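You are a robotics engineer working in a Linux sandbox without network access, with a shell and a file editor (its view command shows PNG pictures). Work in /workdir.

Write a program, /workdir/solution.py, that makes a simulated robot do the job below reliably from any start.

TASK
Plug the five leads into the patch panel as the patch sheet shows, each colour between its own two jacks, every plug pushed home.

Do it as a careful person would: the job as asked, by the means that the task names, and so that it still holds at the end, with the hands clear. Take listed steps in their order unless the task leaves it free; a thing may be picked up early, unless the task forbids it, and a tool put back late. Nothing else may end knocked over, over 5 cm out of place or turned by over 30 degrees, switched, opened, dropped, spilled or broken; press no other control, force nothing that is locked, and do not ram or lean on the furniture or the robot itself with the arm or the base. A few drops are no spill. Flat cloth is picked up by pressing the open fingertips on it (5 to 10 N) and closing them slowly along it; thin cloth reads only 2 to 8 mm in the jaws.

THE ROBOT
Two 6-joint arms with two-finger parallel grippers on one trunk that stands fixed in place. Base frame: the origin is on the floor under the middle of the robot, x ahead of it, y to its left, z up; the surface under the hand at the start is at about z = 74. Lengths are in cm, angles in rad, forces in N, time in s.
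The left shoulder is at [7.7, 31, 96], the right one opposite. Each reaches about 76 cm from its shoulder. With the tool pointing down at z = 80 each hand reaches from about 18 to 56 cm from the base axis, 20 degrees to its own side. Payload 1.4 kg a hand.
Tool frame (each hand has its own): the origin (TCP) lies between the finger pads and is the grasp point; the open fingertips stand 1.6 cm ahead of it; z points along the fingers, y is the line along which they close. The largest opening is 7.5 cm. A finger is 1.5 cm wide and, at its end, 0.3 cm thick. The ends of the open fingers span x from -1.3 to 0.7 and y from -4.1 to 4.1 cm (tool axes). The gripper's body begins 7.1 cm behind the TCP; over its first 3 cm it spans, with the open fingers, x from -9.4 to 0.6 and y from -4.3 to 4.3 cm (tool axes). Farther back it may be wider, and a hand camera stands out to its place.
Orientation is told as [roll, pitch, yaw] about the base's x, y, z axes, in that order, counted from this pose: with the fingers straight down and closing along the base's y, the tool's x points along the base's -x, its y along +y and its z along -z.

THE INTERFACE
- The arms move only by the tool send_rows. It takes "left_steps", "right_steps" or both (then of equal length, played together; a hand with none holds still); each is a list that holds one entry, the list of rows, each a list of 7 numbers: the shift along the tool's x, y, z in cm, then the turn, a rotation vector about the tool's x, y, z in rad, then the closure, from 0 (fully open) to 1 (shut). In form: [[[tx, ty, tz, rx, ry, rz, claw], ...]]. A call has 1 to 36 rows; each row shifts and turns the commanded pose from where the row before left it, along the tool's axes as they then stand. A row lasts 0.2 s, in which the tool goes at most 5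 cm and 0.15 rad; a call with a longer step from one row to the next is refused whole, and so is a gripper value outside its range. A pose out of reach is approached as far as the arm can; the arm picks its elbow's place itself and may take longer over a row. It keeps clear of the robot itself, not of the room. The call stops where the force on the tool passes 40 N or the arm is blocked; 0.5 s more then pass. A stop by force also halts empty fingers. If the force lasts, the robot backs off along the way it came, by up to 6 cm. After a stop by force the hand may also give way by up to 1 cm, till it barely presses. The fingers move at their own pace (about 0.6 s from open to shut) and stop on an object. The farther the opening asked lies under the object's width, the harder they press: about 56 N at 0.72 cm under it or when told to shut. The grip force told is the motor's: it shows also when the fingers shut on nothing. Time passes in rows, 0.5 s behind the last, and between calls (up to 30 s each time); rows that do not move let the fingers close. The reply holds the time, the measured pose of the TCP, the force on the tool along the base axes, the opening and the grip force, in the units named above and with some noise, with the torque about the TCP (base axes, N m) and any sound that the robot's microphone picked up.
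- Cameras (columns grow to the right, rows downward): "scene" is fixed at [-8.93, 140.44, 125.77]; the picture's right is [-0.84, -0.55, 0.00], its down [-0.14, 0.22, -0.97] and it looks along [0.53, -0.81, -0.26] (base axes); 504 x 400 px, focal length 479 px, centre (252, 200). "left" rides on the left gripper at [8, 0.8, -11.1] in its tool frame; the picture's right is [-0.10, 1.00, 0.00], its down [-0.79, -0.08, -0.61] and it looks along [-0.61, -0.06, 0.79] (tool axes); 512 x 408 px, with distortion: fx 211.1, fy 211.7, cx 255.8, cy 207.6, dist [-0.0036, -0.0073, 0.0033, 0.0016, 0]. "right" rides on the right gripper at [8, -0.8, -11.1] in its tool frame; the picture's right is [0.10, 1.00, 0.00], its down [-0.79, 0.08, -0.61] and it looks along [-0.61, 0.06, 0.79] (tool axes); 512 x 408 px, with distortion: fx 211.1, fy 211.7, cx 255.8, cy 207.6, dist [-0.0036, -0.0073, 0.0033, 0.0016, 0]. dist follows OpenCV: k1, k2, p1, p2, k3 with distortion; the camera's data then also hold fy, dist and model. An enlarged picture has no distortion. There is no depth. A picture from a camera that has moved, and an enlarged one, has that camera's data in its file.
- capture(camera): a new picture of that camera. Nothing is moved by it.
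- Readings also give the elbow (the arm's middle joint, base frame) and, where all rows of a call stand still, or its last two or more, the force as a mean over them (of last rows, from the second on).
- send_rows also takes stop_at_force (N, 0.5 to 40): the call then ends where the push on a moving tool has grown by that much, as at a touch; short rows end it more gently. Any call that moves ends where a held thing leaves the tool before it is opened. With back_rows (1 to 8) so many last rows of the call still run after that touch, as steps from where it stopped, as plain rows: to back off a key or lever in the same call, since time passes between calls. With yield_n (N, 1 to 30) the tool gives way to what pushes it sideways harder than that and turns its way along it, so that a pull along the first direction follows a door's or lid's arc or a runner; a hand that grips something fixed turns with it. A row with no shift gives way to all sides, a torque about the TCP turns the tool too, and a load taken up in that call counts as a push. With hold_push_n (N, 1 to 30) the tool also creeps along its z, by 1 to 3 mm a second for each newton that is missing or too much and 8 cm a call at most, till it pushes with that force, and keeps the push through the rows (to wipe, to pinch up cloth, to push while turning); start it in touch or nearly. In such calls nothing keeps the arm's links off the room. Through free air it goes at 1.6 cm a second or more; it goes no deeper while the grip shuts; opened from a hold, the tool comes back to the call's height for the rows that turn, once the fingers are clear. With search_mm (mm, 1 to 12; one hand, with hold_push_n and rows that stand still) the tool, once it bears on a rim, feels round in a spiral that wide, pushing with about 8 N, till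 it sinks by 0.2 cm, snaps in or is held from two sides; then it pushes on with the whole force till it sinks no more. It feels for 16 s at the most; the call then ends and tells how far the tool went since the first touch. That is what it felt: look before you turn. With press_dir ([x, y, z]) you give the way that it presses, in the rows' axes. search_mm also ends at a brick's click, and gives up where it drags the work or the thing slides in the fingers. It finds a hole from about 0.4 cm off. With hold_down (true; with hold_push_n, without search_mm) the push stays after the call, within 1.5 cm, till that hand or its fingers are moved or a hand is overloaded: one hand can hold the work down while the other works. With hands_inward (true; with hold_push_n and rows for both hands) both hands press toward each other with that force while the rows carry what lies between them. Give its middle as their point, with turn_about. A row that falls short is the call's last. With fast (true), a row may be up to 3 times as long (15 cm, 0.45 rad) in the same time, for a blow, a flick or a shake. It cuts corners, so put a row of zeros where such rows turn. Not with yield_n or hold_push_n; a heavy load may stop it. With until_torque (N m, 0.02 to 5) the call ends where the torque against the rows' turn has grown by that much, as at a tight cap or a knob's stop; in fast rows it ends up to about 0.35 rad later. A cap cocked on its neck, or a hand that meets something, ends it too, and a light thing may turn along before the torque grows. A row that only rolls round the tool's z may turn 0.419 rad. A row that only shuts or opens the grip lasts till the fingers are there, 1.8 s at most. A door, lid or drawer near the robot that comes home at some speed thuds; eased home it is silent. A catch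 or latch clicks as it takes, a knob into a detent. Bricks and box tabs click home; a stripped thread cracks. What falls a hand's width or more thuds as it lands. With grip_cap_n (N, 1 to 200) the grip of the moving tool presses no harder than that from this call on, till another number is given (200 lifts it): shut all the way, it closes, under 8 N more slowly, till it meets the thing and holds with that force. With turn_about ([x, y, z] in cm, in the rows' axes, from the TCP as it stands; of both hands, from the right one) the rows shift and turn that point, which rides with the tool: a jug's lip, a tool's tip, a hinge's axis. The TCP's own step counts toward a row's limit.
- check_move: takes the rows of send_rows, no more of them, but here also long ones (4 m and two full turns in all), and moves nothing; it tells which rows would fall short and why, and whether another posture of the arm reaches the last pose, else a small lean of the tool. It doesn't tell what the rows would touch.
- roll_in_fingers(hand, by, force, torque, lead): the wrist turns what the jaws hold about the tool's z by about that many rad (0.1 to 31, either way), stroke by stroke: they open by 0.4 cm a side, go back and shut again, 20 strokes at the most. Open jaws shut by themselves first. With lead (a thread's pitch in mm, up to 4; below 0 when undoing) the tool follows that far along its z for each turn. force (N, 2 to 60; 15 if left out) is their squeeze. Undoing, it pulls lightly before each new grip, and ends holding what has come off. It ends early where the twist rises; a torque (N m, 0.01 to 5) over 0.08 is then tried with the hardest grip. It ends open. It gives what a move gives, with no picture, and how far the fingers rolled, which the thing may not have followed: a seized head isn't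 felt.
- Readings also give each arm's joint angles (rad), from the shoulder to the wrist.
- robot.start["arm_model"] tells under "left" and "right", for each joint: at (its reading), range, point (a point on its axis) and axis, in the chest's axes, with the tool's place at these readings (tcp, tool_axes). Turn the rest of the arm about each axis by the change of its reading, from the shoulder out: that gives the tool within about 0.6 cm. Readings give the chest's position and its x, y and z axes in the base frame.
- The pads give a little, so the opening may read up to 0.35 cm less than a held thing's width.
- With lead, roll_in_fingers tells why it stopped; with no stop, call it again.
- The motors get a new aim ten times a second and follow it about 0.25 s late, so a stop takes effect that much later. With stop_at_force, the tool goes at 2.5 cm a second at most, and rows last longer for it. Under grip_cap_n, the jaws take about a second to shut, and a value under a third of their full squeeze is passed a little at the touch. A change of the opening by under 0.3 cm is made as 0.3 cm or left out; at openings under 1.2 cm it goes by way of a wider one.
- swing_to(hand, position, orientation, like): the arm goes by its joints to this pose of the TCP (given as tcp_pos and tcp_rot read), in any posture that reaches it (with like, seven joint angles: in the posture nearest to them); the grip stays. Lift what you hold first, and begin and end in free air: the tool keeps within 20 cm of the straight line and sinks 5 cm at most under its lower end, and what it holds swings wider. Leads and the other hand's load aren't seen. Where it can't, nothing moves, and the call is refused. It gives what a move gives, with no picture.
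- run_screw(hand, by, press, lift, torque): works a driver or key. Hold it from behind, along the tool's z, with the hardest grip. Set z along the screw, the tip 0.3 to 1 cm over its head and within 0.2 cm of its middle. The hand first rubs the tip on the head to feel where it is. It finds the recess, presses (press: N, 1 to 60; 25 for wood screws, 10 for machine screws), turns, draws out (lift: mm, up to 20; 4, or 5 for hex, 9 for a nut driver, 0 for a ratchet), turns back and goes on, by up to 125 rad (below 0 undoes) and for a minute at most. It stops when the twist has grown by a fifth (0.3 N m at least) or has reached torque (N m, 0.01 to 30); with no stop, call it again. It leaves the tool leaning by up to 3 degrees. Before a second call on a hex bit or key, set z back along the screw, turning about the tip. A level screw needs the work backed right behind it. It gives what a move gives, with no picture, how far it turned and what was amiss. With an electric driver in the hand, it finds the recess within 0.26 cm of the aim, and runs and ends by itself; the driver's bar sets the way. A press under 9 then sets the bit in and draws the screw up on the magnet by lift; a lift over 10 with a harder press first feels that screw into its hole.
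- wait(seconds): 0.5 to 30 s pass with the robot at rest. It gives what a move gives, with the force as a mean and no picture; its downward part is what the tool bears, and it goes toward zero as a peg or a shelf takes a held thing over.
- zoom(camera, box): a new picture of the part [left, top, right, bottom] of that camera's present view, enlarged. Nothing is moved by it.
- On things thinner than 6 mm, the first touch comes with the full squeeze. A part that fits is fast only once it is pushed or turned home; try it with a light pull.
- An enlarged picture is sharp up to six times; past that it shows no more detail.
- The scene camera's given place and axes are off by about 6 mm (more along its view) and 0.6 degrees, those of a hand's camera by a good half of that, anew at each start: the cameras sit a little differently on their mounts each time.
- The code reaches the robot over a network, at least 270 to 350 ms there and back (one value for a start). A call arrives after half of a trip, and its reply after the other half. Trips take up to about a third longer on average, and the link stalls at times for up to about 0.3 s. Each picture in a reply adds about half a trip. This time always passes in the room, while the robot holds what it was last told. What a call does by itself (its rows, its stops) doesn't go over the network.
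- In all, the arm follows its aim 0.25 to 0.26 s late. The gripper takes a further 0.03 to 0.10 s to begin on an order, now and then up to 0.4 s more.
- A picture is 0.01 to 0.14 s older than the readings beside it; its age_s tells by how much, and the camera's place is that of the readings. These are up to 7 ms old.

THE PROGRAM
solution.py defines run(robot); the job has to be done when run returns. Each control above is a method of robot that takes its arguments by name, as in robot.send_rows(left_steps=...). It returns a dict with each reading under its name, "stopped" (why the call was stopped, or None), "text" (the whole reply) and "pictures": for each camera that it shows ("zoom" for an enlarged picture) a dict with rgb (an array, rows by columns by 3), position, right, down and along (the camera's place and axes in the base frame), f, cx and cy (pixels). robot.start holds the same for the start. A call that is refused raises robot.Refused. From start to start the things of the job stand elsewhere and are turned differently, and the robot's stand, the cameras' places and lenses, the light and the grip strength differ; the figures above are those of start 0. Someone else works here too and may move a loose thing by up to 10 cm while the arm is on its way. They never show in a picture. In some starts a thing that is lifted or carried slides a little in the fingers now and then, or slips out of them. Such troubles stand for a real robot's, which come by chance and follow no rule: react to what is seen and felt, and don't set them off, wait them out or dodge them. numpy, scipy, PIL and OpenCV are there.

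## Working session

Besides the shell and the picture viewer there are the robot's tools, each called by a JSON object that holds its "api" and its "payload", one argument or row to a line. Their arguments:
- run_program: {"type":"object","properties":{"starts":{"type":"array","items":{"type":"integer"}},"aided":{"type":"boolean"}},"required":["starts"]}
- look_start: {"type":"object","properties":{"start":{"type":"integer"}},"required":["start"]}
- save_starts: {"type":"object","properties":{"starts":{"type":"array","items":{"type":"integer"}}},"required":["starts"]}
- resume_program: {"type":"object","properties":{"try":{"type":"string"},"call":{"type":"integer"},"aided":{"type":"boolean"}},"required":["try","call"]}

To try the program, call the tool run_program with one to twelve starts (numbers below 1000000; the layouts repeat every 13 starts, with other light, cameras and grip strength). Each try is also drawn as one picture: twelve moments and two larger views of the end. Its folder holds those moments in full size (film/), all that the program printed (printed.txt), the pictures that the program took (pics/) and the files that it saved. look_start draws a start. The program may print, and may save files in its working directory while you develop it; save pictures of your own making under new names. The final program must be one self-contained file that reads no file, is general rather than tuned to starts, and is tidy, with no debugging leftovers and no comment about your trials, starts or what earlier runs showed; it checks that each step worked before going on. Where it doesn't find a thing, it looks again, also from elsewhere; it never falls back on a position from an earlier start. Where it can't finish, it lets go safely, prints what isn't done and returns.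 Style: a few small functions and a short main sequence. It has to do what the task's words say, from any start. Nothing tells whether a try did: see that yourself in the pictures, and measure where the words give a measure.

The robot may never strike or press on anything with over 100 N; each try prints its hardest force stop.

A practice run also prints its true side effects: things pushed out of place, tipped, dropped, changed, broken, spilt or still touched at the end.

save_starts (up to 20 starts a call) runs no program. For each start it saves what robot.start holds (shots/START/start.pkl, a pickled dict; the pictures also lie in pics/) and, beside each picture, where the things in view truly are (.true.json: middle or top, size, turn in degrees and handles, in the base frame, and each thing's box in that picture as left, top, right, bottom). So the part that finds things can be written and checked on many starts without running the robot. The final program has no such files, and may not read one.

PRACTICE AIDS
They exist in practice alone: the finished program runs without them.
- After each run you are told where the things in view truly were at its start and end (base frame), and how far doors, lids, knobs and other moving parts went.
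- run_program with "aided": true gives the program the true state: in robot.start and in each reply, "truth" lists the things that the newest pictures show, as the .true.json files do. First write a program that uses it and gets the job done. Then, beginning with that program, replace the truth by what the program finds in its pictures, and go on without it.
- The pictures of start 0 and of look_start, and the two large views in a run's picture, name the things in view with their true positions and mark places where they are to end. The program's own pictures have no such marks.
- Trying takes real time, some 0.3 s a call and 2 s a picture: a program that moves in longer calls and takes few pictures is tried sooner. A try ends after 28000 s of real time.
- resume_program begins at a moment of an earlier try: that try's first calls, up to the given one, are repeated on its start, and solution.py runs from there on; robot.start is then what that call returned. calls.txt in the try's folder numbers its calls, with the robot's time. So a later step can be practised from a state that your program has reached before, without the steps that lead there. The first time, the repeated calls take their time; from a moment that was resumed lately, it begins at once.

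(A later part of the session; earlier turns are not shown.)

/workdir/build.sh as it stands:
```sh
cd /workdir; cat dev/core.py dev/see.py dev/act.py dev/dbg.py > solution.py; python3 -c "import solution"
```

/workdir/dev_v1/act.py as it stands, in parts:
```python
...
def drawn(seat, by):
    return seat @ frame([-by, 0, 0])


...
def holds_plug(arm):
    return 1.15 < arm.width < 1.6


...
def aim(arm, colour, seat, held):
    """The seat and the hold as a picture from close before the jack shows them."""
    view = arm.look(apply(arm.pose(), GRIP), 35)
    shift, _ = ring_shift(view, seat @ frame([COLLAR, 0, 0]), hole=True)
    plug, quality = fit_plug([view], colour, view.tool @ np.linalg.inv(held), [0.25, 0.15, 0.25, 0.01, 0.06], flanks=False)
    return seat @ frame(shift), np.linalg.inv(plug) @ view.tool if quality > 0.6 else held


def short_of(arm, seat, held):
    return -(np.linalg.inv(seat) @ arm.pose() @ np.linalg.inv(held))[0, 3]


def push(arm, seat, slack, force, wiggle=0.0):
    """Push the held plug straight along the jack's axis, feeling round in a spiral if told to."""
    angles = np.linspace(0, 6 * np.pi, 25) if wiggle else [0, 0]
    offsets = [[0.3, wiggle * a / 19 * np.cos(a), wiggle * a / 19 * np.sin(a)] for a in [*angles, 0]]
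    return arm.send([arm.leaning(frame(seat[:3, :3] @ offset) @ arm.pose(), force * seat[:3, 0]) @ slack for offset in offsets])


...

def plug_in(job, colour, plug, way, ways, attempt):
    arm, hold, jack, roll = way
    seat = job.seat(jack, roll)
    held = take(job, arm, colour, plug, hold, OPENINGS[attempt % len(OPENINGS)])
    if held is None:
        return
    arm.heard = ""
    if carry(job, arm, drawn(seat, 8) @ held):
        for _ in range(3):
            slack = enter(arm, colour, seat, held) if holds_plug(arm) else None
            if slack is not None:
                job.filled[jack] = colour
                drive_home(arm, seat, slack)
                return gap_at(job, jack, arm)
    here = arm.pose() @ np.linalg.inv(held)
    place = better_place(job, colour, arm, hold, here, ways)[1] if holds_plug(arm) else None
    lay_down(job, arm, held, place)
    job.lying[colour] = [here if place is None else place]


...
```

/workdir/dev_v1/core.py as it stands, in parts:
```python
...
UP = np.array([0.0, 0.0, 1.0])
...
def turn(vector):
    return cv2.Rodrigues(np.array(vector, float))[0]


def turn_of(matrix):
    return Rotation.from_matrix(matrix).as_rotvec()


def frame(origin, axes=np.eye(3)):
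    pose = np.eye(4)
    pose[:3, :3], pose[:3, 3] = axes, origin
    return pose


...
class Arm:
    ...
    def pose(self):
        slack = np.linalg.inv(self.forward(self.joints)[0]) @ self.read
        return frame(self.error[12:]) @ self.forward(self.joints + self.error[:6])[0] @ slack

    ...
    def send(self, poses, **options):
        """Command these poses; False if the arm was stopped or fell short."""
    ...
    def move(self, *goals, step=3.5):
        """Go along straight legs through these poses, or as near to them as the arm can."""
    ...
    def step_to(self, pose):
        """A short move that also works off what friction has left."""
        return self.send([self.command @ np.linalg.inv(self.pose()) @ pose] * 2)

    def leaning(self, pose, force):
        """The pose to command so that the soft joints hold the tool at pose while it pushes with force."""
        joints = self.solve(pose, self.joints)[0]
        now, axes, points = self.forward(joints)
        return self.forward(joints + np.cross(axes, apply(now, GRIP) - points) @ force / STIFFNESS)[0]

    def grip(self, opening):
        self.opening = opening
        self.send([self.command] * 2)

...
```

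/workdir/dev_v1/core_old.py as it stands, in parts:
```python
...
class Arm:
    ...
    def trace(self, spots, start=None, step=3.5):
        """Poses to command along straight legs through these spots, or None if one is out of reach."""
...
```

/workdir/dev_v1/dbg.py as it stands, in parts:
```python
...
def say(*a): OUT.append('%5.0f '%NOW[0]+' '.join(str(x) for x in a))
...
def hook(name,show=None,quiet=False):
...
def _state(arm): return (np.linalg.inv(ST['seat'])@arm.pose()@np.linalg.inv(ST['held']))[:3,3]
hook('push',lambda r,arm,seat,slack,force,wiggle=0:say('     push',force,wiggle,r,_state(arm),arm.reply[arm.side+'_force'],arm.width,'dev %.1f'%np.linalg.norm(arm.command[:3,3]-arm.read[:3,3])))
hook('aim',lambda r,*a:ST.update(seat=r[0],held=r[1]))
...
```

```bash
cd /workdir && grep -E "probe|push|!|gap |plans" runs/013_start2/trace.txt | sed 's/ plans.*->/ plan/; s/  */ /g' | cut -c1-150 | head -130
```

```text
 70 plan ('left', 6, 0.0)
 105 push 4 0 True [-1.57 0.05 0.3 ] [-6.0, 0.6, 0.7] 1.31 dev 2.8
 106 probe (4, 0, 0) (0, 0, 0) [-1.48 0.09 0.33] [-0.1 -0.5 -0.6] [-7.4, -0.4, 1.5] [-0.01, -0.03, 0.01] 1.31 #24 
 110 probe (8, 0, 0) (0, 0, 0) [-1.28 0.16 0.39] [-0.5 -0.5 -0.8] [-10.0, 1.0, -0.1] [0.0, 0.02, 0.05] 1.31 #25 
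 113 probe (12, 0, 0) (0, 0, 0) [-0.94 0.24 0.51] [-0.6 -0.7 -0.8] [-12.3, -0.6, -1.5] [0.02, 0.08, 0.08] 1.31 #26 
 116 probe (12, 0, -2) (0, 0, 0) [-0.95 0.23 0.48] [-0.9 -0.4 -1. ] [-12.3, -0.5, -0.3] [-0.01, 0.02, 0.02] 1.31 #None 
 119 probe (12, 0, -4) (0, 0, 0) [-0.76 0.18 0.36] [-1.1 -0.2 -1. ] [-10.8, -0.6, 0.3] [0.0, 0.04, 0.06] 1.31 #None 
 122 probe (12, 0, -6) (0, 0, 0) [-0.7 0.18 0.19] [-1.4 0.3 -1.2] [-13.5, -0.5, 4.7] [0.02, 0.02, 0.07] 1.31 #None 
 124 probe (12, 0, -8) (0, 0, 0) [-0.74 0.17 0.14] [-1.7 0.8 -1.3] [-13.4, -0.1, 8.1] [0.01, 0.01, 0.07] 1.31 #27 
 128 probe (12, 0, -4) (0, 0, 0) [-0.64 0.2 0.2 ] [-2.1 1. -1.4] [-14.5, -0.7, 5.2] [-0.01, 0.05, 0.08] 1.31 #None 
 130 probe (12, 0, 0) (0, 0, 0) [-0.56 0.23 0.31] [-2.6 1.2 -1.4] [-14.0, 0.1, 1.3] [0.0, 0.12, 0.06] 1.31 #None 
 133 probe (12, 0, 2) (0, 0, 0) [-0.51 0.27 0.37] [-3.1 1.4 -1.6] [-13.6, -0.9, -1.8] [0.0, 0.12, 0.11] 1.31 #None 
 136 probe (12, 0, 4) (0, 0, 0) [-0.44 0.27 0.41] [-3.7 1.6 -1.7] [-14.3, -0.9, -3.7] [-0.03, 0.15, 0.1] 1.31 #None 
 139 probe (12, 0, 6) (0, 0, 0) [-0.39 0.26 0.48] [-3.7 1.9 -1.7] [-13.7, -0.1, -4.4] [0.0, 0.13, 0.13] 1.31 #28 
 142 probe (12, 0, 3) (0, 0, 0) [-0.45 0.24 0.43] [-4.1 2.3 -1.7] [-13.6, 0.1, -2.8] [-0.01, 0.09, 0.12] 1.31 #None 
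 145 probe (12, 0, 0) (0, 0, 0) [-0.5 0.24 0.39] [-4.8 2.5 -1.8] [-14.9, -1.0, -0.5] [0.02, 0.04, 0.14] 1.31 #None 
 148 probe (12, 0, -3) (0, 0, 0) [-0.55 0.26 0.3 ] [-5. 3.1 -1.9] [-14.2, -0.1, 1.7] [-0.01, 0.03, 0.06] 1.31 #None 
 150 probe (12, 3, -2) (0, 0, 0) [-0.54 0.35 0.24] [-4.9 3.5 -1.8] [-15.1, -2.6, 2.5] [-0.03, 0.04, 0.02] 1.31 #None 
 153 probe (12, 6, -2) (0, 0, 0) [-0.54 0.45 0.23] [-4.7 4.2 -1.7] [-14.6, -5.7, 2.6] [-0.09, 0.06, -0.05] 1.31 #29 
 156 probe (12, 3, -2) (0, 0, 0) [-0.51 0.35 0.26] [-4.8 4.5 -1.9] [-14.1, -4.5, 1.6] [-0.03, 0.04, 0.03] 1.31 #None 
 159 probe (12, 0, -2) (0, 0, 0) [-0.51 0.22 0.28] [-5. 4.8 -2. ] [-14.7, 0.1, 1.4] [-0.02, 0.04, 0.07] 1.31 #None 
 162 probe (12, -3, -2) (0, 0, 0) [-0.51 -0.09 0.28] [-5.5 5.4 -2.4] [-13.7, 2.1, 0.5] [0.04, 0.01, 0.12] 1.31 #None 
 165 probe (12, -6, -2) (0, 0, 0) [-0.5 -0.31 0.3 ] [-6. 5.9 -2.4] [-14.4, 4.8, 0.4] [0.11, 0.03, 0.24] 1.31 #30 
 168 probe (12, -3, -2) (0, 0, 0) [-0.5 -0.21 0.31] [-5.9 6.6 -2.1] [-14.2, 2.1, 1.1] [0.06, 0.03, 0.14] 1.31 #None 
 171 probe (12, 0, -2) (0, 0, 0) [-0.46 0.17 0.3 ] [-5.3 7. -1.8] [-14.0, 1.1, 2.0] [-0.02, 0.07, 0.0] 1.31 #None 
 174 probe (12, 0, -2) (0, 15, 0) [-0.47 0.21 0.24] [-5.3 8. -2. ] [-13.5, -0.4, 1.9] [0.0, 0.06, -0.01] 1.31 #None 
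 176 probe (12, 0, -2) (0, 30, 0) [-0.49 0.19 0.23] [-5.4 8.8 -1.9] [-13.5, 0.4, 2.2] [0.02, 0.01, 0.01] 1.31 #31 
 180 probe (12, 0, -2) (0, 0, 0) [-0.42 0.22 0.23] [-5.3 9.6 -2. ] [-14.2, -0.1, 1.3] [0.07, 0.04, -0.01] 1.31 #None 
 182 probe (12, 0, -2) (0, -15, 0) [-0.4 0.23 0.21] [-5.2 10.4 -2. ] [-16.0, 0.8, 1.5] [0.01, 0.09, 0.01] 1.31 #None 
 185 probe (12, 0, -2) (0, -30, 0) [-0.39 0.22 0.23] [-5.4 10.8 -2. ] [-16.6, 0.2, 2.5] [0.01, 0.13, 0.07] 1.31 #32 
 189 probe (12, 0, -2) (0, 0, 0) [-0.41 0.21 0.21] [-5.3 11.5 -1.9] [-14.1, -0.6, 1.9] [0.03, 0.1, 0.02] 1.31 #None 
 191 probe (14, 0, -2.1) (0, 0, 0) [-0.36 0.24 0.22] [-5.3 12. -1.9] [-17.0, 0.2, 1.7] [0.03, 0.11, 0.05] 1.31 #33 
 195 probe (16, 0, -2.4) (0, 0, 0) [-0.29 0.25 0.27] [-5.2 12.4 -2. ] [-18.5, 0.2, 0.4] [0.0, 0.12, 0.02] 1.31 #34 
 198 probe (18, 0, -2.6999999999999997) (0, 0, 0) [-0.22 0.28 0.32] [-5.4 12.5 -2. ] [-19.4, -0.4, 0.9] [0.0, 0.12, 0.06] 1.31 #35 
 201 probe (20, 0, -3.0) (0, 0, 0) [-0.16 0.29 0.34] [-5.3 12.4 -1.9] [-20.9, -0.4, 0.1] [0.01, 0.2, 0.03] 1.31 #36 
 204 probe (22, 0, -3.3) (0, 0, 0) [0.17 0.29 0.37] [-5.3 12.1 -1.8] [-21.4, 1.4, -2.2] [0.02, 0.31, 0.05] 1.31 #37 
 208 ! left connect {'stopped': 'stopped in row 2 (left hand): the arm was blocked (hand on something outside); the commanded pose is now the measured
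 208 probe (24, 0, -3.5999999999999996) (0, 0, 0) [-0.39 0.04 0.18] [-5.8 13.4 -1.6] [-0.5, -0.8, -1.0] [-0.01, 0.06, 0.03] 1.31 #38 
 212 probe (10, 0, 0) (0, 0, 0) [-0.04 0.16 0.29] [-5.6 12.9 -1.5] [-18.2, -0.9, -0.8] [0.1, -1.29, 0.42] 1.31 #39 
 215 probe (0, 0, 0) (0, 0, 0) [-0.35 0.08 0.16] [-5.8 13.6 -1.5] [-9.5, -1.2, 1.3] [0.19, -1.65, 0.46] 1.31 #40 
 221 gap 6 0.53
 225 plan ('left', 3, 0.0)
 259 push 4 0 True [-1.66 0.01 0.12] [-3.8, 0.6, -2.3] 1.31 dev 2.7
 260 probe (4, 0, 0) (0, 0, 0) [-1.41 0.03 0.1 ] [ 0.2 -0.3 0.3] [-5.9, 1.5, -1.0] [0.0, 0.01, 0.02] 1.31 #48 
 264 probe (8, 0, 0) (0, 0, 0) [-0.8 0.04 0.14] [ 0. -1. 0.8] [-8.8, 2.3, -0.3] [-0.03, 0.1, -0.01] 1.31 #49 
 267 probe (12, 0, 0) (0, 0, 0) [-0.43 0.12 0.21] [ 0.5 -1.1 1. ] [-13.9, 0.8, 0.9] [0.02, 0.12, -0.01] 1.31 #50 
 270 probe (12, 0, -2) (0, 0, 0) [-0.38 0.13 0.17] [ 0.9 -0.8 0.9] [-16.0, 1.9, 4.2] [-0.03, -0.02, 0.03] 1.31 #None 
 273 probe (12, 0, -4) (0, 0, 0) [-0.4 0.13 0.13] [ 1.2 -0.4 0.7] [-15.7, 1.4, 6.2] [-0.08, 0.0, 0.05] 1.31 #None 
 276 probe (12, 0, -6) (0, 0, 0) [-0.43 0.13 0.1 ] [1.5 0. 0.6] [-15.2, 0.5, 6.7] [0.01, 0.01, 0.03] 1.31 #None 
 278 probe (12, 0, -8) (0, 0, 0) [-0.47 0.11 0.06] [1.5 0.3 0.5] [-15.4, 1.8, 7.7] [-0.02, -0.06, 0.03] 1.31 #51 
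 282 probe (12, 0, -4) (0, 0, 0) [-0.4 0.09 0.11] [1.5 0.3 0.7] [-15.1, 1.7, 4.1] [-0.03, -0.02, 0.05] 1.31 #None 
 284 probe (12, 0, 0) (0, 0, 0) [-0.3 0.13 0.2 ] [1.7 0.3 0.7] [-13.8, 2.3, -0.6] [-0.03, 0.16, 0.02] 1.31 #None 
 287 probe (12, 0, 2) (0, 0, 0) [-0.17 0.14 0.32] [1.8 0.5 0.6] [-13.6, 0.8, -2.0] [-0.04, 0.24, 0.0] 1.31 #None 
 290 probe (12, 0, 4) (0, 0, 0) [-0.1 0.18 0.4 ] [2. 0.6 0.7] [-15.7, 2.6, -4.0] [0.0, 0.11, 0.04] 1.31 #None 
 292 probe (12, 0, 6) (0, 0, 0) [-0.06 0.19 0.45] [2. 0.8 0.7] [-15.3, 0.8, -4.7] [-0.03, 0.11, 0.09] 1.31 #52 
 296 probe (12, 0, 3) (0, 0, 0) [-0.1 0.18 0.4 ] [2.1 1.1 0.6] [-16.7, 2.8, -2.6] [-0.04, 0.02, 0.02] 1.31 #None 
 298 probe (12, 0, 0) (0, 0, 0) [-0.11 0.18 0.34] [2.5 1.8 0.4] [-14.9, 2.0, 0.2] [-0.04, 0.03, 0.01] 1.31 #None 
 301 probe (12, 0, -3) (0, 0, 0) [0.3 0.15 0.25] [2.7 1.9 0.5] [-13.5, 1.4, 2.5] [-0.01, 0.0, 0.03] 1.31 #None 
 304 ! left connect {'heard': 'snap'} [45.29 7.46 82.39 0.08 -0.67 -0.06]
 304 probe (12, 3, -2) (0, 0, 0) [0.59 0.29 0.2 ] [3.7 2.5 0.3] [-14.5, -1.0, 2.2] [-0.03, -0.05, -0.02] 1.31 #None snap
 307 probe (12, 6, -2) (0, 0, 0) [0.61 0.45 0.12] [4.6 3.1 0.1] [-16.3, -6.1, 4.1] [-0.09, -0.01, 0.06] 1.31 #53 snap
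 310 probe (12, 3, -2) (0, 0, 0) [0.62 0.33 0.14] [5. 3.8 0. ] [-16.3, -0.8, 3.4] [-0.08, 0.01, 0.09] 1.31 #None snap
 313 probe (12, 0, -2) (0, 0, 0) [0.61 0.18 0.17] [ 5. 4.3 -0.2] [-15.9, 2.7, 3.2] [-0.01, 0.0, 0.14] 1.31 #None snap
 316 probe (12, -3, -2) (0, 0, 0) [0.63 0.11 0.2 ] [ 5.1 4.8 -0.2] [-17.2, 4.3, 3.2] [0.04, -0.04, 0.26] 1.31 #None snap
 318 probe (12, -6, -2) (0, 0, 0) [ 0.64 -0.07 0.21] [ 5.1 5.5 -0.2] [-17.3, 7.7, 3.9] [0.04, 0.0, 0.29] 1.31 #54 snap
 322 probe (12, -3, -2) (0, 0, 0) [0.63 0.05 0.19] [ 5.8 6.2 -0.1] [-16.7, 4.3, 2.7] [0.01, 0.0, 0.22] 1.31 #None snap
 325 probe (12, 0, -2) (0, 0, 0) [0.63 0.16 0.12] [ 6.5 7.1 -0.1] [-17.0, 1.2, 4.3] [-0.03, 0.03, 0.16] 1.31 #None snap
 327 probe (12, 0, -2) (0, 15, 0) [0.62 0.16 0.11] [ 7.1 7.8 -0.1] [-15.6, 1.4, 4.1] [0.01, -0.01, 0.17] 1.31 #None snap
 330 probe (12, 0, -2) (0, 30, 0) [0.6 0.17 0.09] [ 7.5 8.5 -0.1] [-15.0, 1.9, 5.3] [-0.04, -0.05, 0.15] 1.31 #55 snap
 334 probe (12, 0, -2) (0, 0, 0) [0.64 0.18 0.15] [8.1 9.4 0. ] [-17.9, 1.5, 3.7] [-0.04, 0.01, 0.13] 1.31 #None snap
 336 probe (12, 0, -2) (0, -15, 0) [0.66 0.18 0.15] [ 8.4 9.7 -0.1] [-17.0, 0.7, 2.1] [0.0, 0.01, 0.13] 1.31 #None snap
 339 probe (12, 0, -2) (0, -30, 0) [0.65 0.17 0.17] [ 8.6 10.2 0.1] [-16.4, 1.0, 2.8] [-0.03, 0.02, 0.13] 1.31 #56 snap
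 342 probe (12, 0, -2) (0, 0, 0) [0.62 0.16 0.16] [ 9.1 10.9 0.1] [-14.7, 0.4, 2.8] [-0.06, 0.02, 0.16] 1.31 #None snap
 345 probe (10, 0, 0) (0, 0, 0) [0.59 0.14 0.19] [ 9.5 11.5 0.1] [-13.8, 1.4, 1.6] [-0.03, 0.0, 0.12] 1.31 #57 snap
 349 probe (0, 0, 0) (0, 0, 0) [0.34 0.09 0.12] [ 9.9 12.4 -0.4] [-3.5, 1.0, 0.4] [-0.01, -0.08, 0.02] 1.31 #58 snap
 354 gap 3 -0.10
 362 plan ('right', 8, 0.0)
 397 push 4 0 True [-1.58 -0.05 0.21] [-2.9, -1.6, -1.9] 1.31 dev 2.2
 398 probe (4, 0, 0) (0, 0, 0) [-1.29 -0.04 0.21] [ 0.4 -0.1 -0.6] [-5.7, -1.8, 0.3] [0.0, 0.05, 0.02] 1.31 #66 
 401 probe (8, 0, 0) (0, 0, 0) [-0.47 -0.1 0.22] [ 0.8 -0.6 -1.3] [-8.3, -2.9, -1.2] [0.07, 0.06, 0.04] 1.31 #67 
 404 probe (12, 0, 0) (0, 0, 0) [ 0. -0.27 0.29] [ 0.1 -0.7 -1.7] [-14.2, -2.3, -0.3] [0.01, 0.05, 0.0] 1.31 #68 
 408 probe (12, 0, -2) (0, 0, 0) [ 0. -0.29 0.24] [-0.5 -0.2 -1.4] [-15.9, -1.4, 2.3] [0.01, -0.05, 0.02] 1.31 #None 
 411 probe (12, 0, -4) (0, 0, 0) [ 0.03 -0.33 0.18] [-1.5 0.5 -1.1] [-14.1, -1.4, 3.2] [-0.05, -0.03, 0.0] 1.31 #None 
 413 probe (12, 0, -6) (0, 0, 0) [ 0.58 -0.3 0.04] [-1.9 0.6 -1.2] [-14.7, -2.9, 4.4] [-0.02, -0.08, 0.01] 1.31 #None 
 416 ! right connect {'heard': 'snap'} [45.08 10.42 78.48 -0.07 -0.69 0.02]
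 416 probe (12, 0, -8) (0, 0, 0) [ 0.63 -0.31 -0.11] [-3. 1.3 -1.1] [-15.0, -2.7, 8.1] [0.03, -0.11, 0.04] 1.31 #69 snap
 419 probe (12, 0, -4) (0, 0, 0) [ 0.84 -0.32 0.06] [-4.1 1.8 -1. ] [-15.7, -3.0, 5.2] [0.0, -0.02, 0.03] 1.31 #None snap
 422 probe (12, 0, 0) (0, 0, 0) [ 0.92 -0.35 0.21] [-4.7 2. -0.8] [-16.9, -3.9, -0.5] [0.0, -0.03, -0.03] 1.31 #None snap
 425 probe (12, 0, 2) (0, 0, 0) [ 0.96 -0.34 0.32] [-5.9 3. -0.9] [-17.7, -3.1, -0.8] [-0.03, 0.01, -0.08] 1.31 #None snap
 428 probe (12, 0, 4) (0, 0, 0) [ 1. -0.34 0.43] [-6.7 3.5 -0.7] [-17.1, -4.2, -2.9] [0.03, -0.03, -0.09] 1.31 #None snap
 430 probe (12, 0, 6) (0, 0, 0) [ 1.02 -0.36 0.51] [-7.5 4.1 -0.7] [-16.3, -4.2, -5.8] [0.04, 0.03, -0.08] 1.31 #70 snap
 434 probe (12, 0, 3) (0, 0, 0) [ 0.99 -0.33 0.39] [-8.5 4.9 -0.7] [-16.2, -3.6, -1.8] [0.04, 0.0, -0.09] 1.31 #None snap
 436 probe (12, 0, 0) (0, 0, 0) [ 0.96 -0.32 0.31] [-9.3 5.8 -0.6] [-16.8, -2.1, 0.3] [0.01, -0.06, -0.12] 1.31 #None snap
 439 probe (12, 0, -3) (0, 0, 0) [ 0.92 -0.29 0.19] [-10. 6.7 -0.6] [-15.8, -2.7, 2.3] [0.0, -0.11, -0.08] 1.31 #None snap
 442 probe (12, 3, -2) (0, 0, 0) [ 0.96 -0.11 0.26] [-10.3 7. -0.7] [-16.2, -5.6, 2.4] [-0.06, -0.09, -0.15] 1.31 #None snap
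 445 probe (12, 6, -2) (0, 0, 0) [1.03 0.14 0.29] [-10.2 7.1 -1. ] [-9.9, -0.9, 4.4] [-0.14, -0.02, -0.23] 1.31 #71 snap
 448 probe (12, 3, -2) (0, 0, 0) [1.17 0.2 0.31] [-10.3 7.2 -0.9] [-14.4, -4.2, 3.5] [0.01, -0.02, -0.14] 1.31 #None snap
 451 probe (12, 0, -2) (0, 0, 0) [1.35 0.22 0.28] [-10.5 7.3 -0.8] [-13.1, 1.0, 3.6] [-0.04, -0.05, -0.03] 1.31 #None snap
 454 probe (12, -3, -2) (0, 0, 0) [1.39 0.12 0.3 ] [-10.9 7.4 -0.7] [-14.3, 4.0, 2.3] [0.02, -0.06, -0.01] 1.31 #None snap
 457 probe (12, -6, -2) (0, 0, 0) [ 1.41 -0.03 0.27] [-11.4 7.5 -0.2] [-13.2, 7.3, 3.9] [0.03, -0.01, -0.05] 1.31 #72 snap
 460 probe (12, -3, -2) (0, 0, 0) [1.36 0.02 0.23] [-11.3 7.6 -0.4] [-14.2, 3.0, 2.4] [0.04, -0.04, -0.12] 1.31 #None snap
 463 probe (12, 0, -2) (0, 0, 0) [1.31 0.14 0.25] [-11. 7.7 -0.5] [-13.7, 2.2, 3.9] [-0.03, -0.03, -0.15] 1.31 #None snap
 465 probe (12, 0, -2) (0, 15, 0) [1.34 0.23 0.29] [-11. 7.5 -0.1] [-11.7, 2.9, 3.2] [-0.02, -0.04, -0.16] 1.31 #None snap
 468 probe (12, 0, -2) (0, 30, 0) [1.28 0.2 0.27] [-10.8 7.8 -0.1] [-12.1, 0.4, 2.2] [0.02, -0.07, -0.18] 1.31 #73 snap
 472 probe (12, 0, -2) (0, 0, 0) [1.29 0.14 0.31] [-10.8 7.8 -0.1] [-10.9, 3.8, 2.3] [-0.07, 0.03, -0.13] 1.31 #None snap
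 474 probe (12, 0, -2) (0, -15, 0) [1.33 0.2 0.31] [-10.8 7.7 -0.2] [-13.8, 0.5, 2.0] [0.02, -0.03, -0.16] 1.31 #None snap
 477 probe (12, 0, -2) (0, -30, 0) [1.24 0.13 0.28] [-10.8 7.9 -0.4] [-12.6, 0.5, 2.0] [0.04, 0.05, -0.12] 1.31 #74 snap
 480 probe (12, 0, -2) (0, 0, 0) [1.33 0.27 0.31] [-10.6 7.7 -0.1] [-11.3, 1.7, 2.0] [-0.06, 0.03, -0.11] 1.31 #None snap
 483 probe (10, 0, 0) (0, 0, 0) [1.29 0.28 0.37] [-10.7 7.7 -0.1] [-9.3, 2.8, 1.6] [-0.05, 0.08, -0.1] 1.31 #75 snap
 487 probe (0, 0, 0) (0, 0, 0) [0.89 0.5 0.25] [-10.6 8.2 0.4] [-1.8, -0.3, 0.9] [0.01, -0.02, -0.04] 1.31 #76 snap
 493 gap 8 -0.06
 499 plan ('left', 1, 0.0)
 540 push 4 0 True [-1.57 0.01 -0. ] [-5.7, 1.0, -2.2] 1.31 dev 3.3
 541 probe (4, 0, 0) (0, 0, 0) [-1.46 0.02 0.03] [ 0.4 -0.6 0.4] [-7.5, 1.4, 0.9] [0.01, -0.08, 0.0] 1.31 #86 
 545 probe (8, 0, 0) (0, 0, 0) [-1.12 0.1 0.07] [ 0.4 -1.1 0.3] [-10.0, 0.0, -0.8] [-0.01, 0.13, 0.04] 1.31 #87 
 548 probe (12, 0, 0) (0, 0, 0) [-0.66 0.11 0.12] [ 0.4 -1.5 0.4] [-13.7, 1.3, 0.9] [-0.06, 0.17, 0.02] 1.31 #88 
 551 probe (12, 0, -2) (0, 0, 0) [-0.67 0.12 0.1 ] [ 0.5 -1.1 0.4] [-16.8, 1.3, 4.2] [-0.05, 0.03, -0.03] 1.31 #None 
 554 probe (12, 0, -4) (0, 0, 0) [-0.71 0.12 0.07] [ 0.5 -0.9 0.3] [-17.0, 1.5, 5.4] [-0.07, -0.07, -0.01] 1.31 #None 
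 557 probe (12, 0, -6) (0, 0, 0) [-0.73 0.1 0.04] [ 0.7 -0.5 0.3] [-14.7, 0.9, 7.3] [0.01, -0.05, -0.01] 1.31 #None 
 560 probe (12, 0, -8) (0, 0, 0) [-0.76 0.1 0.01] [ 0.6 -0.1 0.3] [-15.1, 0.6, 8.3] [-0.02, -0.21, 0.0] 1.31 #89 
 563 probe (12, 0, -4) (0, 0, 0) [-0.64 0.11 0.07] [ 0.8 -0. 0.4] [-14.9, 0.9, 3.4] [-0.02, -0.06, 0.01] 1.31 #None 
 566 probe (12, 0, 0) (0, 0, 0) [-0.51 0.11 0.16] [ 0.8 -0.2 0.3] [-13.3, -0.1, 0.3] [-0.04, 0.13, 0.02] 1.31 #None 
 568 probe (12, 0, 2) (0, 0, 0) [-0.45 0.13 0.22] [ 0.8 -0.2 0.3] [-13.6, 0.3, -2.2] [-0.01, 0.15, 0.03] 1.31 #None 
 571 probe (12, 0, 4) (0, 0, 0) [-0.42 0.18 0.26] [ 0.8 -0.1 0.2] [-14.7, 0.5, -3.0] [-0.02, 0.18, 0.03] 1.31 #None 
 574 probe (12, 0, 6) (0, 0, 0) [-0.36 0.16 0.35] [ 0.9 -0.1 0.3] [-13.0, 1.3, -4.8] [-0.03, 0.31, 0.0] 1.31 #90 
 577 probe (12, 0, 3) (0, 0, 0) [-0.4 0.17 0.32] [1.1 0.4 0. ] [-15.0, 0.3, -2.4] [-0.01, 0.21, 0.02] 1.31 #None 
 580 probe (12, 0, 0) (0, 0, 0) [-0.43 0.17 0.28] [ 1.3 0.9 -0.1] [-15.7, 0.5, 2.9] [0.03, -0.02, 0.04] 1.31 #None 
 583 probe (12, 0, -3) (0, 0, 0) [-0.48 0.16 0.24] [ 1.3 1.1 -0.2] [-14.6, 0.8, 2.7] [-0.02, -0.11, -0.02] 1.31 #None 
 586 probe (12, 3, -2) (0, 0, 0) [-0.47 0.3 0.22] [ 1.8 1.1 -0.4] [-14.9, -2.9, 2.7] [-0.04, -0.09, -0.08] 1.31 #None 
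 588 probe (12, 6, -2) (0, 0, 0) [-0.49 0.42 0.21] [ 2.1 1.3 -0.5] [-14.4, -5.9, 2.5] [-0.01, -0.09, -0.07] 1.31 #91 
```

```bash
cd /workdir
python3 - <<'E'
s=open('dev/act.py').read()
a=s.index('def push(');b=s.index('def plug_in(')
s=s[:a]+'''def push(arm, seat, held, slack, force, sway=0.0, twist=0.0, spiral=0.0):
    """Push the held plug along the jack's axis.

    Sway (N) and twist (rad) keep its shaft from wedging; a spiral (cm) feels for the hole.
    """
    depth, poses = 0.3 - short_of(arm, seat, held), []
    for share in np.linspace(0, 1, 25 if sway or twist or spiral else 2):
        around = np.array([0, np.cos(6 * np.pi * share), np.sin(6 * np.pi * share)])
        across = np.array([0, np.sin(2.5 * share - 0.6), -np.cos(2.5 * share - 0.6)])
        plug = frame([depth, 0, 0] + spiral * np.sin(0.5 * np.pi * share) * around, turn([twist * np.sin(4 * np.pi * share), 0, 0]))
        load = [force, 0, 0] + sway * around[2] * across
        poses.append(arm.leaning(seat @ plug @ held, seat[:3, :3] @ load) @ slack)
    return arm.send(poses + poses[-1:])


def enter(arm, colour, seat, held):
    """Bring the plug's tip into the jack; the seat, the hold and the slack of the command if it went in, else None."""
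    for out in (7, 6):
        arm.step_to(drawn(seat, out) @ held)
    seat, held = aim(arm, colour, seat, held)
    for out in (5.2, 4.5, 3.9, 3.4):
        arm.step_to(drawn(seat, out) @ held)
    line = seat, held, np.linalg.inv(arm.read) @ arm.command
    for out in (2.8, 2.2):
        arm.step_to(drawn(seat, out) @ held)
    for force, sway, spiral in [(4, 0, 0), (5, 2.5, 0), (4, 0, 0.7), (8, 3, 0)]:
        if holds_plug(arm) and push(arm, *line, force, sway, 0, spiral) and short_of(arm, seat, held) < 1.9:
            return line
    push(arm, *line, 0)
    arm.move(drawn(seat, 4.5) @ held, drawn(seat, 8) @ held, step=1.5)


def drive_home(arm, seat, held, slack):
    """Push harder and harder till the jack snaps, then let go and draw back; whether it snapped."""
    for force in (8, 11, 14, 17, 20, 23, 26, 30):
        if "snap" not in arm.heard and holds_plug(arm) and not push(arm, seat, held, slack, force, *MODE):
            slack = np.eye(4)
    arm.send([arm.leaning(frame(-0.02 * np.linalg.norm(arm.command[:3, 3] - arm.read[:3, 3]) * seat[:3, 0]) @ arm.pose(), 0 * UP) @ slack] * 2)
    arm.grip(2.3)
    arm.move(*[frame(seat[:3, :3] @ offset) @ arm.pose() for offset in ([-1, 0, 3], [-4, 0, 9])], step=2)
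    return "snap" in arm.heard


'''+s[b:]
s=s.replace('''            slack = enter(arm, colour, seat, held) if holds_plug(arm) else None
            if slack is not None:
                job.filled[jack] = colour
                drive_home(arm, seat, slack)''','''            line = enter(arm, colour, seat, held) if holds_plug(arm) else None
            if line is not None:
                job.filled[jack] = colour
                drive_home(arm, *line)''')
open('dev/act.py','w').write(s)
d=open('dev/dbg.py').read()
d=d.replace("hook('push',lambda r,arm,seat,slack,force,wiggle=0:say('     push',force,wiggle,r,_state(arm),","hook('push',lambda r,arm,seat,held,slack,*a:say('     push',a,r,_state(arm),np.degrees(turn_of((np.linalg.inv(seat)@arm.pose()@np.linalg.inv(held))[:3,:3])).round(1),")
open('dev/dbg.py','w').write(d)
E
cat > tmp/snap.py <<'E'
import sys,re,glob
for run in sys.argv[1:]:
  for f in sorted(glob.glob('/workdir/runs/%s*/trace.txt'%run)):
    out=[];last=None;side='';ent=0;ex=''
    for l in open(f):
        m=re.search(r'take (left|right) (\w+)',l)
        if m: side=m[1][0]+m[2][0].upper();ent=0;ex+='x' if '-> None' in l else ''
        if 'laid' in l: ex+='L'
        if 'stopped' in l: ex+='!'
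        m=re.search(r'push \((\d+)',l)
        if m: last=m[1];ent+=1
        if 'enter' in l: e=ent;ex+='' if 'True' in l else 'e'
        if 'snapped' in l: ok='True' in l
        m=re.search(r'gap (\d+) (\S+)',l)
        if m: out.append((int(m[1]),'%s%s:%s%s%s%s'%(side,m[1],last,'' if ok else 'NO',('/e%d'%e if e>1 else ''),('/'+ex if ex else ''))));ex=''
    print(f.split('/')[-2],' '.join(t for _,t in sorted(out)),ex)
E
for m in "5,0"; do (cat dev/core.py dev/see.py dev/act.py dev/dbg.py; echo "MODE=($m)") > solution.py; done; python3 -c "import solution"
```

```text
(no output)
```

{"api": "run_program", "payload": {
  "starts": [1,2]
}}

```text
start 1: the program ran to its end; ended at 869 s after 427 calls; force stops 0; side effects: none; picture: runs/014_start1/film.png
truly, at the start (base frame, cm): red patch lead middle [46.8, -37.1, 74.4]; red jack plug middle [60.1, -31.6, 74.7], turned -78.0 degrees; red jack plug middle [61.1, -36.3, 74.7], turned -78.0 degrees; yellow patch lead middle [35.9, -41.8, 74.3]; yellow jack plug middle [48.7, -35.1, 74.7], turned -72.0 degrees; yellow jack plug middle [50.2, -39.7, 74.7], turned -72.0 degrees; green patch lead middle [38.3, 57.9, 73.8]; green jack plug middle [51.3, 51.6, 74.7], turned -127.0 degrees; green jack plug middle [48.4, 47.7, 74.7], turned -127.0 degrees; blue patch lead middle [29.1, 25.4, 74.3]; blue jack plug middle [40.7, 32.0, 74.7], turned -55.0 degrees; blue jack plug middle [43.5, 28.0, 74.7], turned -55.0 degrees; white patch lead middle [39.6, 10.4, 74.3]; white jack plug middle [29.7, 20.9, 74.7], turned 34.0 degrees; white jack plug middle [33.7, 23.6, 74.7], turned 34.0 degrees
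truly, at the end (base frame, cm): red patch lead middle [34.5, 11.8, 76.3]; red jack plug middle [47.0, 5.7, 77.8], turned -90.0 degrees; red jack plug middle [47.1, 16.2, 81.2], turned -90.0 degrees; yellow patch lead middle [34.1, 17.9, 77.3]; yellow jack plug middle [47.1, 12.7, 77.8], turned -90.0 degrees; yellow jack plug middle [47.0, 23.2, 81.2], turned -90.0 degrees; green patch lead middle [35.1, 10.5, 77.8]; green jack plug middle [47.1, 2.2, 81.2], turned -90.0 degrees; green jack plug middle [47.1, 19.7, 77.8], turned -90.0 degrees; blue patch lead middle [33.8, -9.8, 76.9]; blue jack plug middle [47.1, -11.8, 81.2], turned -90.0 degrees; blue jack plug middle [47.1, -8.3, 77.8], turned -90.0 degrees; white patch lead middle [43.4, -0.3, 76.3]; white jack plug middle [47.1, 9.2, 81.2], turned -90.0 degrees; white jack plug middle [47.1, -1.3, 77.8], turned -90.0 degrees
filled 10

start 2: the program ran to its end; ended at 1043 s after 495 calls; force stops 0; side effects: none; picture: runs/014_start2/film.png
truly, at the start (base frame, cm): red patch lead middle [28.9, -23.9, 74.3]; red jack plug middle [43.1, -21.4, 74.7], turned -89.0 degrees; red jack plug middle [43.1, -26.2, 74.7], turned -89.0 degrees; yellow patch lead middle [46.0, -42.7, 74.2]; yellow jack plug middle [56.0, -32.3, 74.7], turned -53.0 degrees; yellow jack plug middle [58.9, -36.2, 74.7], turned -53.0 degrees; green patch lead middle [44.7, 43.8, 74.3]; green jack plug middle [59.0, 45.4, 74.7], turned -93.0 degrees; green jack plug middle [58.7, 40.6, 74.7], turned -93.0 degrees; blue patch lead middle [26.7, 32.4, 74.3]; blue jack plug middle [38.6, 40.5, 74.7], turned -65.0 degrees; blue jack plug middle [40.6, 36.2, 74.7], turned -65.0 degrees; white patch lead middle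 [36.9, 0.6, 74.3]; white jack plug middle [26.3, 10.3, 74.7], turned 38.0 degrees; white jack plug middle [30.0, 13.3, 74.7], turned 38.0 degrees
truly, at the end (base frame, cm): red patch lead middle [34.2, 15.6, 77.1]; red jack plug middle [47.1, 10.7, 77.8], turned -90.0 degrees; red jack plug middle [47.1, 21.2, 81.2], turned -90.0 degrees; yellow patch lead middle [33.9, 22.4, 78.5]; yellow jack plug middle [47.1, 17.7, 77.8], turned -90.0 degrees; yellow jack plug middle [47.1, 28.2, 81.2], turned -90.0 degrees; green patch lead middle [35.1, 15.6, 77.2]; green jack plug middle [47.1, 7.2, 81.2], turned -90.0 degrees; green jack plug middle [47.0, 24.7, 77.8], turned -90.0 degrees; blue patch lead middle [33.6, -6.3, 76.9]; blue jack plug middle [47.0, -6.8, 81.2], turned -90.0 degrees; blue jack plug middle [47.1, -3.3, 77.8], turned -90.0 degrees; white patch lead middle [34.6, 9.3, 76.5]; white jack plug middle [47.1, 3.7, 77.8], turned -90.0 degrees; white jack plug middle [47.1, 14.2, 81.2], turned -90.0 degrees
filled 10
```

```bash
cd /workdir && python3 tmp/snap.py 014; (cat dev/core.py dev/see.py dev/act.py dev/dbg.py; echo "MODE=(0,0.12)") > solution.py
```

```text
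014_start1 lY0:17/e2/x rR1:17 rW2:20 lG3:17/x lB5:17 lG6:23/e2/! rY7:23 rR8:11 rW9:17 lB10:14 
014_start2 lY0:20/e7/e lR1:20/e2 rW2:11 lG3:14 lB5:14 lG6:20 lY7:23/e2/LLLL rR8:14 rW9:17/e2 lB10:14 
```

{"api": "run_program", "payload": {
  "starts": [1,2]
}}

```text
start 1: the program ran to its end; ended at 881 s after 456 calls; force stops 0; side effects: none; picture: runs/015_start1/film.png
truly, at the start (base frame, cm): red patch lead middle [46.8, -37.1, 74.4]; red jack plug middle [60.1, -31.6, 74.7], turned -78.0 degrees; red jack plug middle [61.1, -36.3, 74.7], turned -78.0 degrees; yellow patch lead middle [35.9, -41.8, 74.3]; yellow jack plug middle [48.7, -35.1, 74.7], turned -72.0 degrees; yellow jack plug middle [50.2, -39.7, 74.7], turned -72.0 degrees; green patch lead middle [38.3, 57.9, 73.8]; green jack plug middle [51.3, 51.6, 74.7], turned -127.0 degrees; green jack plug middle [48.4, 47.7, 74.7], turned -127.0 degrees; blue patch lead middle [29.1, 25.4, 74.3]; blue jack plug middle [40.7, 32.0, 74.7], turned -55.0 degrees; blue jack plug middle [43.5, 28.0, 74.7], turned -55.0 degrees; white patch lead middle [39.6, 10.4, 74.3]; white jack plug middle [29.7, 20.9, 74.7], turned 34.0 degrees; white jack plug middle [33.7, 23.6, 74.7], turned 34.0 degrees
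truly, at the end (base frame, cm): red patch lead middle [34.5, 11.8, 76.3]; red jack plug middle [47.1, 5.7, 77.8], turned -90.0 degrees; red jack plug middle [47.1, 16.2, 81.2], turned -90.0 degrees; yellow patch lead middle [34.1, 17.9, 77.3]; yellow jack plug middle [47.1, 12.7, 77.8], turned -90.0 degrees; yellow jack plug middle [47.1, 23.2, 81.2], turned -90.0 degrees; green patch lead middle [35.0, 10.5, 77.8]; green jack plug middle [47.1, 2.2, 81.2], turned -90.0 degrees; green jack plug middle [47.1, 19.7, 77.8], turned -90.0 degrees; blue patch lead middle [33.8, -9.8, 76.9]; blue jack plug middle [47.1, -11.8, 81.2], turned -90.0 degrees; blue jack plug middle [47.1, -8.3, 77.8], turned -90.0 degrees; white patch lead middle [42.9, -0.6, 76.2]; white jack plug middle [47.1, 9.2, 81.2], turned -90.0 degrees; white jack plug middle [47.1, -1.3, 77.8], turned -90.0 degrees
filled 10

start 2: the program ran to its end; ended at 1071 s after 547 calls; force stops 0; side effects: none; picture: runs/015_start2/film.png
truly, at the start (base frame, cm): red patch lead middle [28.9, -23.9, 74.3]; red jack plug middle [43.1, -21.4, 74.7], turned -89.0 degrees; red jack plug middle [43.1, -26.2, 74.7], turned -89.0 degrees; yellow patch lead middle [46.0, -42.7, 74.2]; yellow jack plug middle [56.0, -32.3, 74.7], turned -53.0 degrees; yellow jack plug middle [58.9, -36.2, 74.7], turned -53.0 degrees; green patch lead middle [44.7, 43.8, 74.3]; green jack plug middle [59.0, 45.4, 74.7], turned -93.0 degrees; green jack plug middle [58.7, 40.6, 74.7], turned -93.0 degrees; blue patch lead middle [26.7, 32.4, 74.3]; blue jack plug middle [38.6, 40.5, 74.7], turned -65.0 degrees; blue jack plug middle [40.6, 36.2, 74.7], turned -65.0 degrees; white patch lead middle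 [36.9, 0.6, 74.3]; white jack plug middle [26.3, 10.3, 74.7], turned 38.0 degrees; white jack plug middle [30.0, 13.3, 74.7], turned 38.0 degrees
truly, at the end (base frame, cm): red patch lead middle [34.5, 16.7, 76.4]; red jack plug middle [47.1, 10.7, 77.8], turned -90.0 degrees; red jack plug middle [47.1, 21.2, 81.2], turned -90.0 degrees; yellow patch lead middle [34.0, 22.7, 77.8]; yellow jack plug middle [47.1, 17.7, 77.8], turned -90.0 degrees; yellow jack plug middle [47.1, 28.2, 81.2], turned -89.0 degrees; green patch lead middle [35.1, 15.6, 77.3]; green jack plug middle [47.1, 7.2, 81.2], turned -90.0 degrees; green jack plug middle [47.0, 24.7, 77.8], turned -90.0 degrees; blue patch lead middle [33.6, -5.8, 76.8]; blue jack plug middle [47.0, -6.8, 81.2], turned -91.0 degrees; blue jack plug middle [47.1, -3.3, 77.8], turned -90.0 degrees; white patch lead middle [32.7, 8.0, 75.5]; white jack plug middle [20.5, 20.7, 74.7], turned 23.0 degrees; white jack plug middle [47.1, 14.2, 81.2], turned -90.0 degrees
filled 9
```

```bash
cd /workdir && python3 tmp/snap.py 014 015
```

```text
014_start1 lY0:17/e2/x rR1:17 rW2:20 lG3:17/x lB5:17 lG6:23/e2/! rY7:23 rR8:11 rW9:17 lB10:14 
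014_start2 lY0:20/e7/e lR1:20/e2 rW2:11 lG3:14 lB5:14 lG6:20 lY7:23/e2/LLLL rR8:14 rW9:17/e2 lB10:14 
015_start1 lY0:14/e2/xxx rR1:14 rW2:17 lG3:14 lB5:14 lG6:17/e2 rY7:17 rR8:11 rW9:17/L lB10:11 
015_start2 lY0:14/e7/xe lR1:14/e2 rW2:11 lG3:14 lB5:11 lG6:17 lY7:17/LLxxL rR8:11/x lB10:11/xxxxxx 
```

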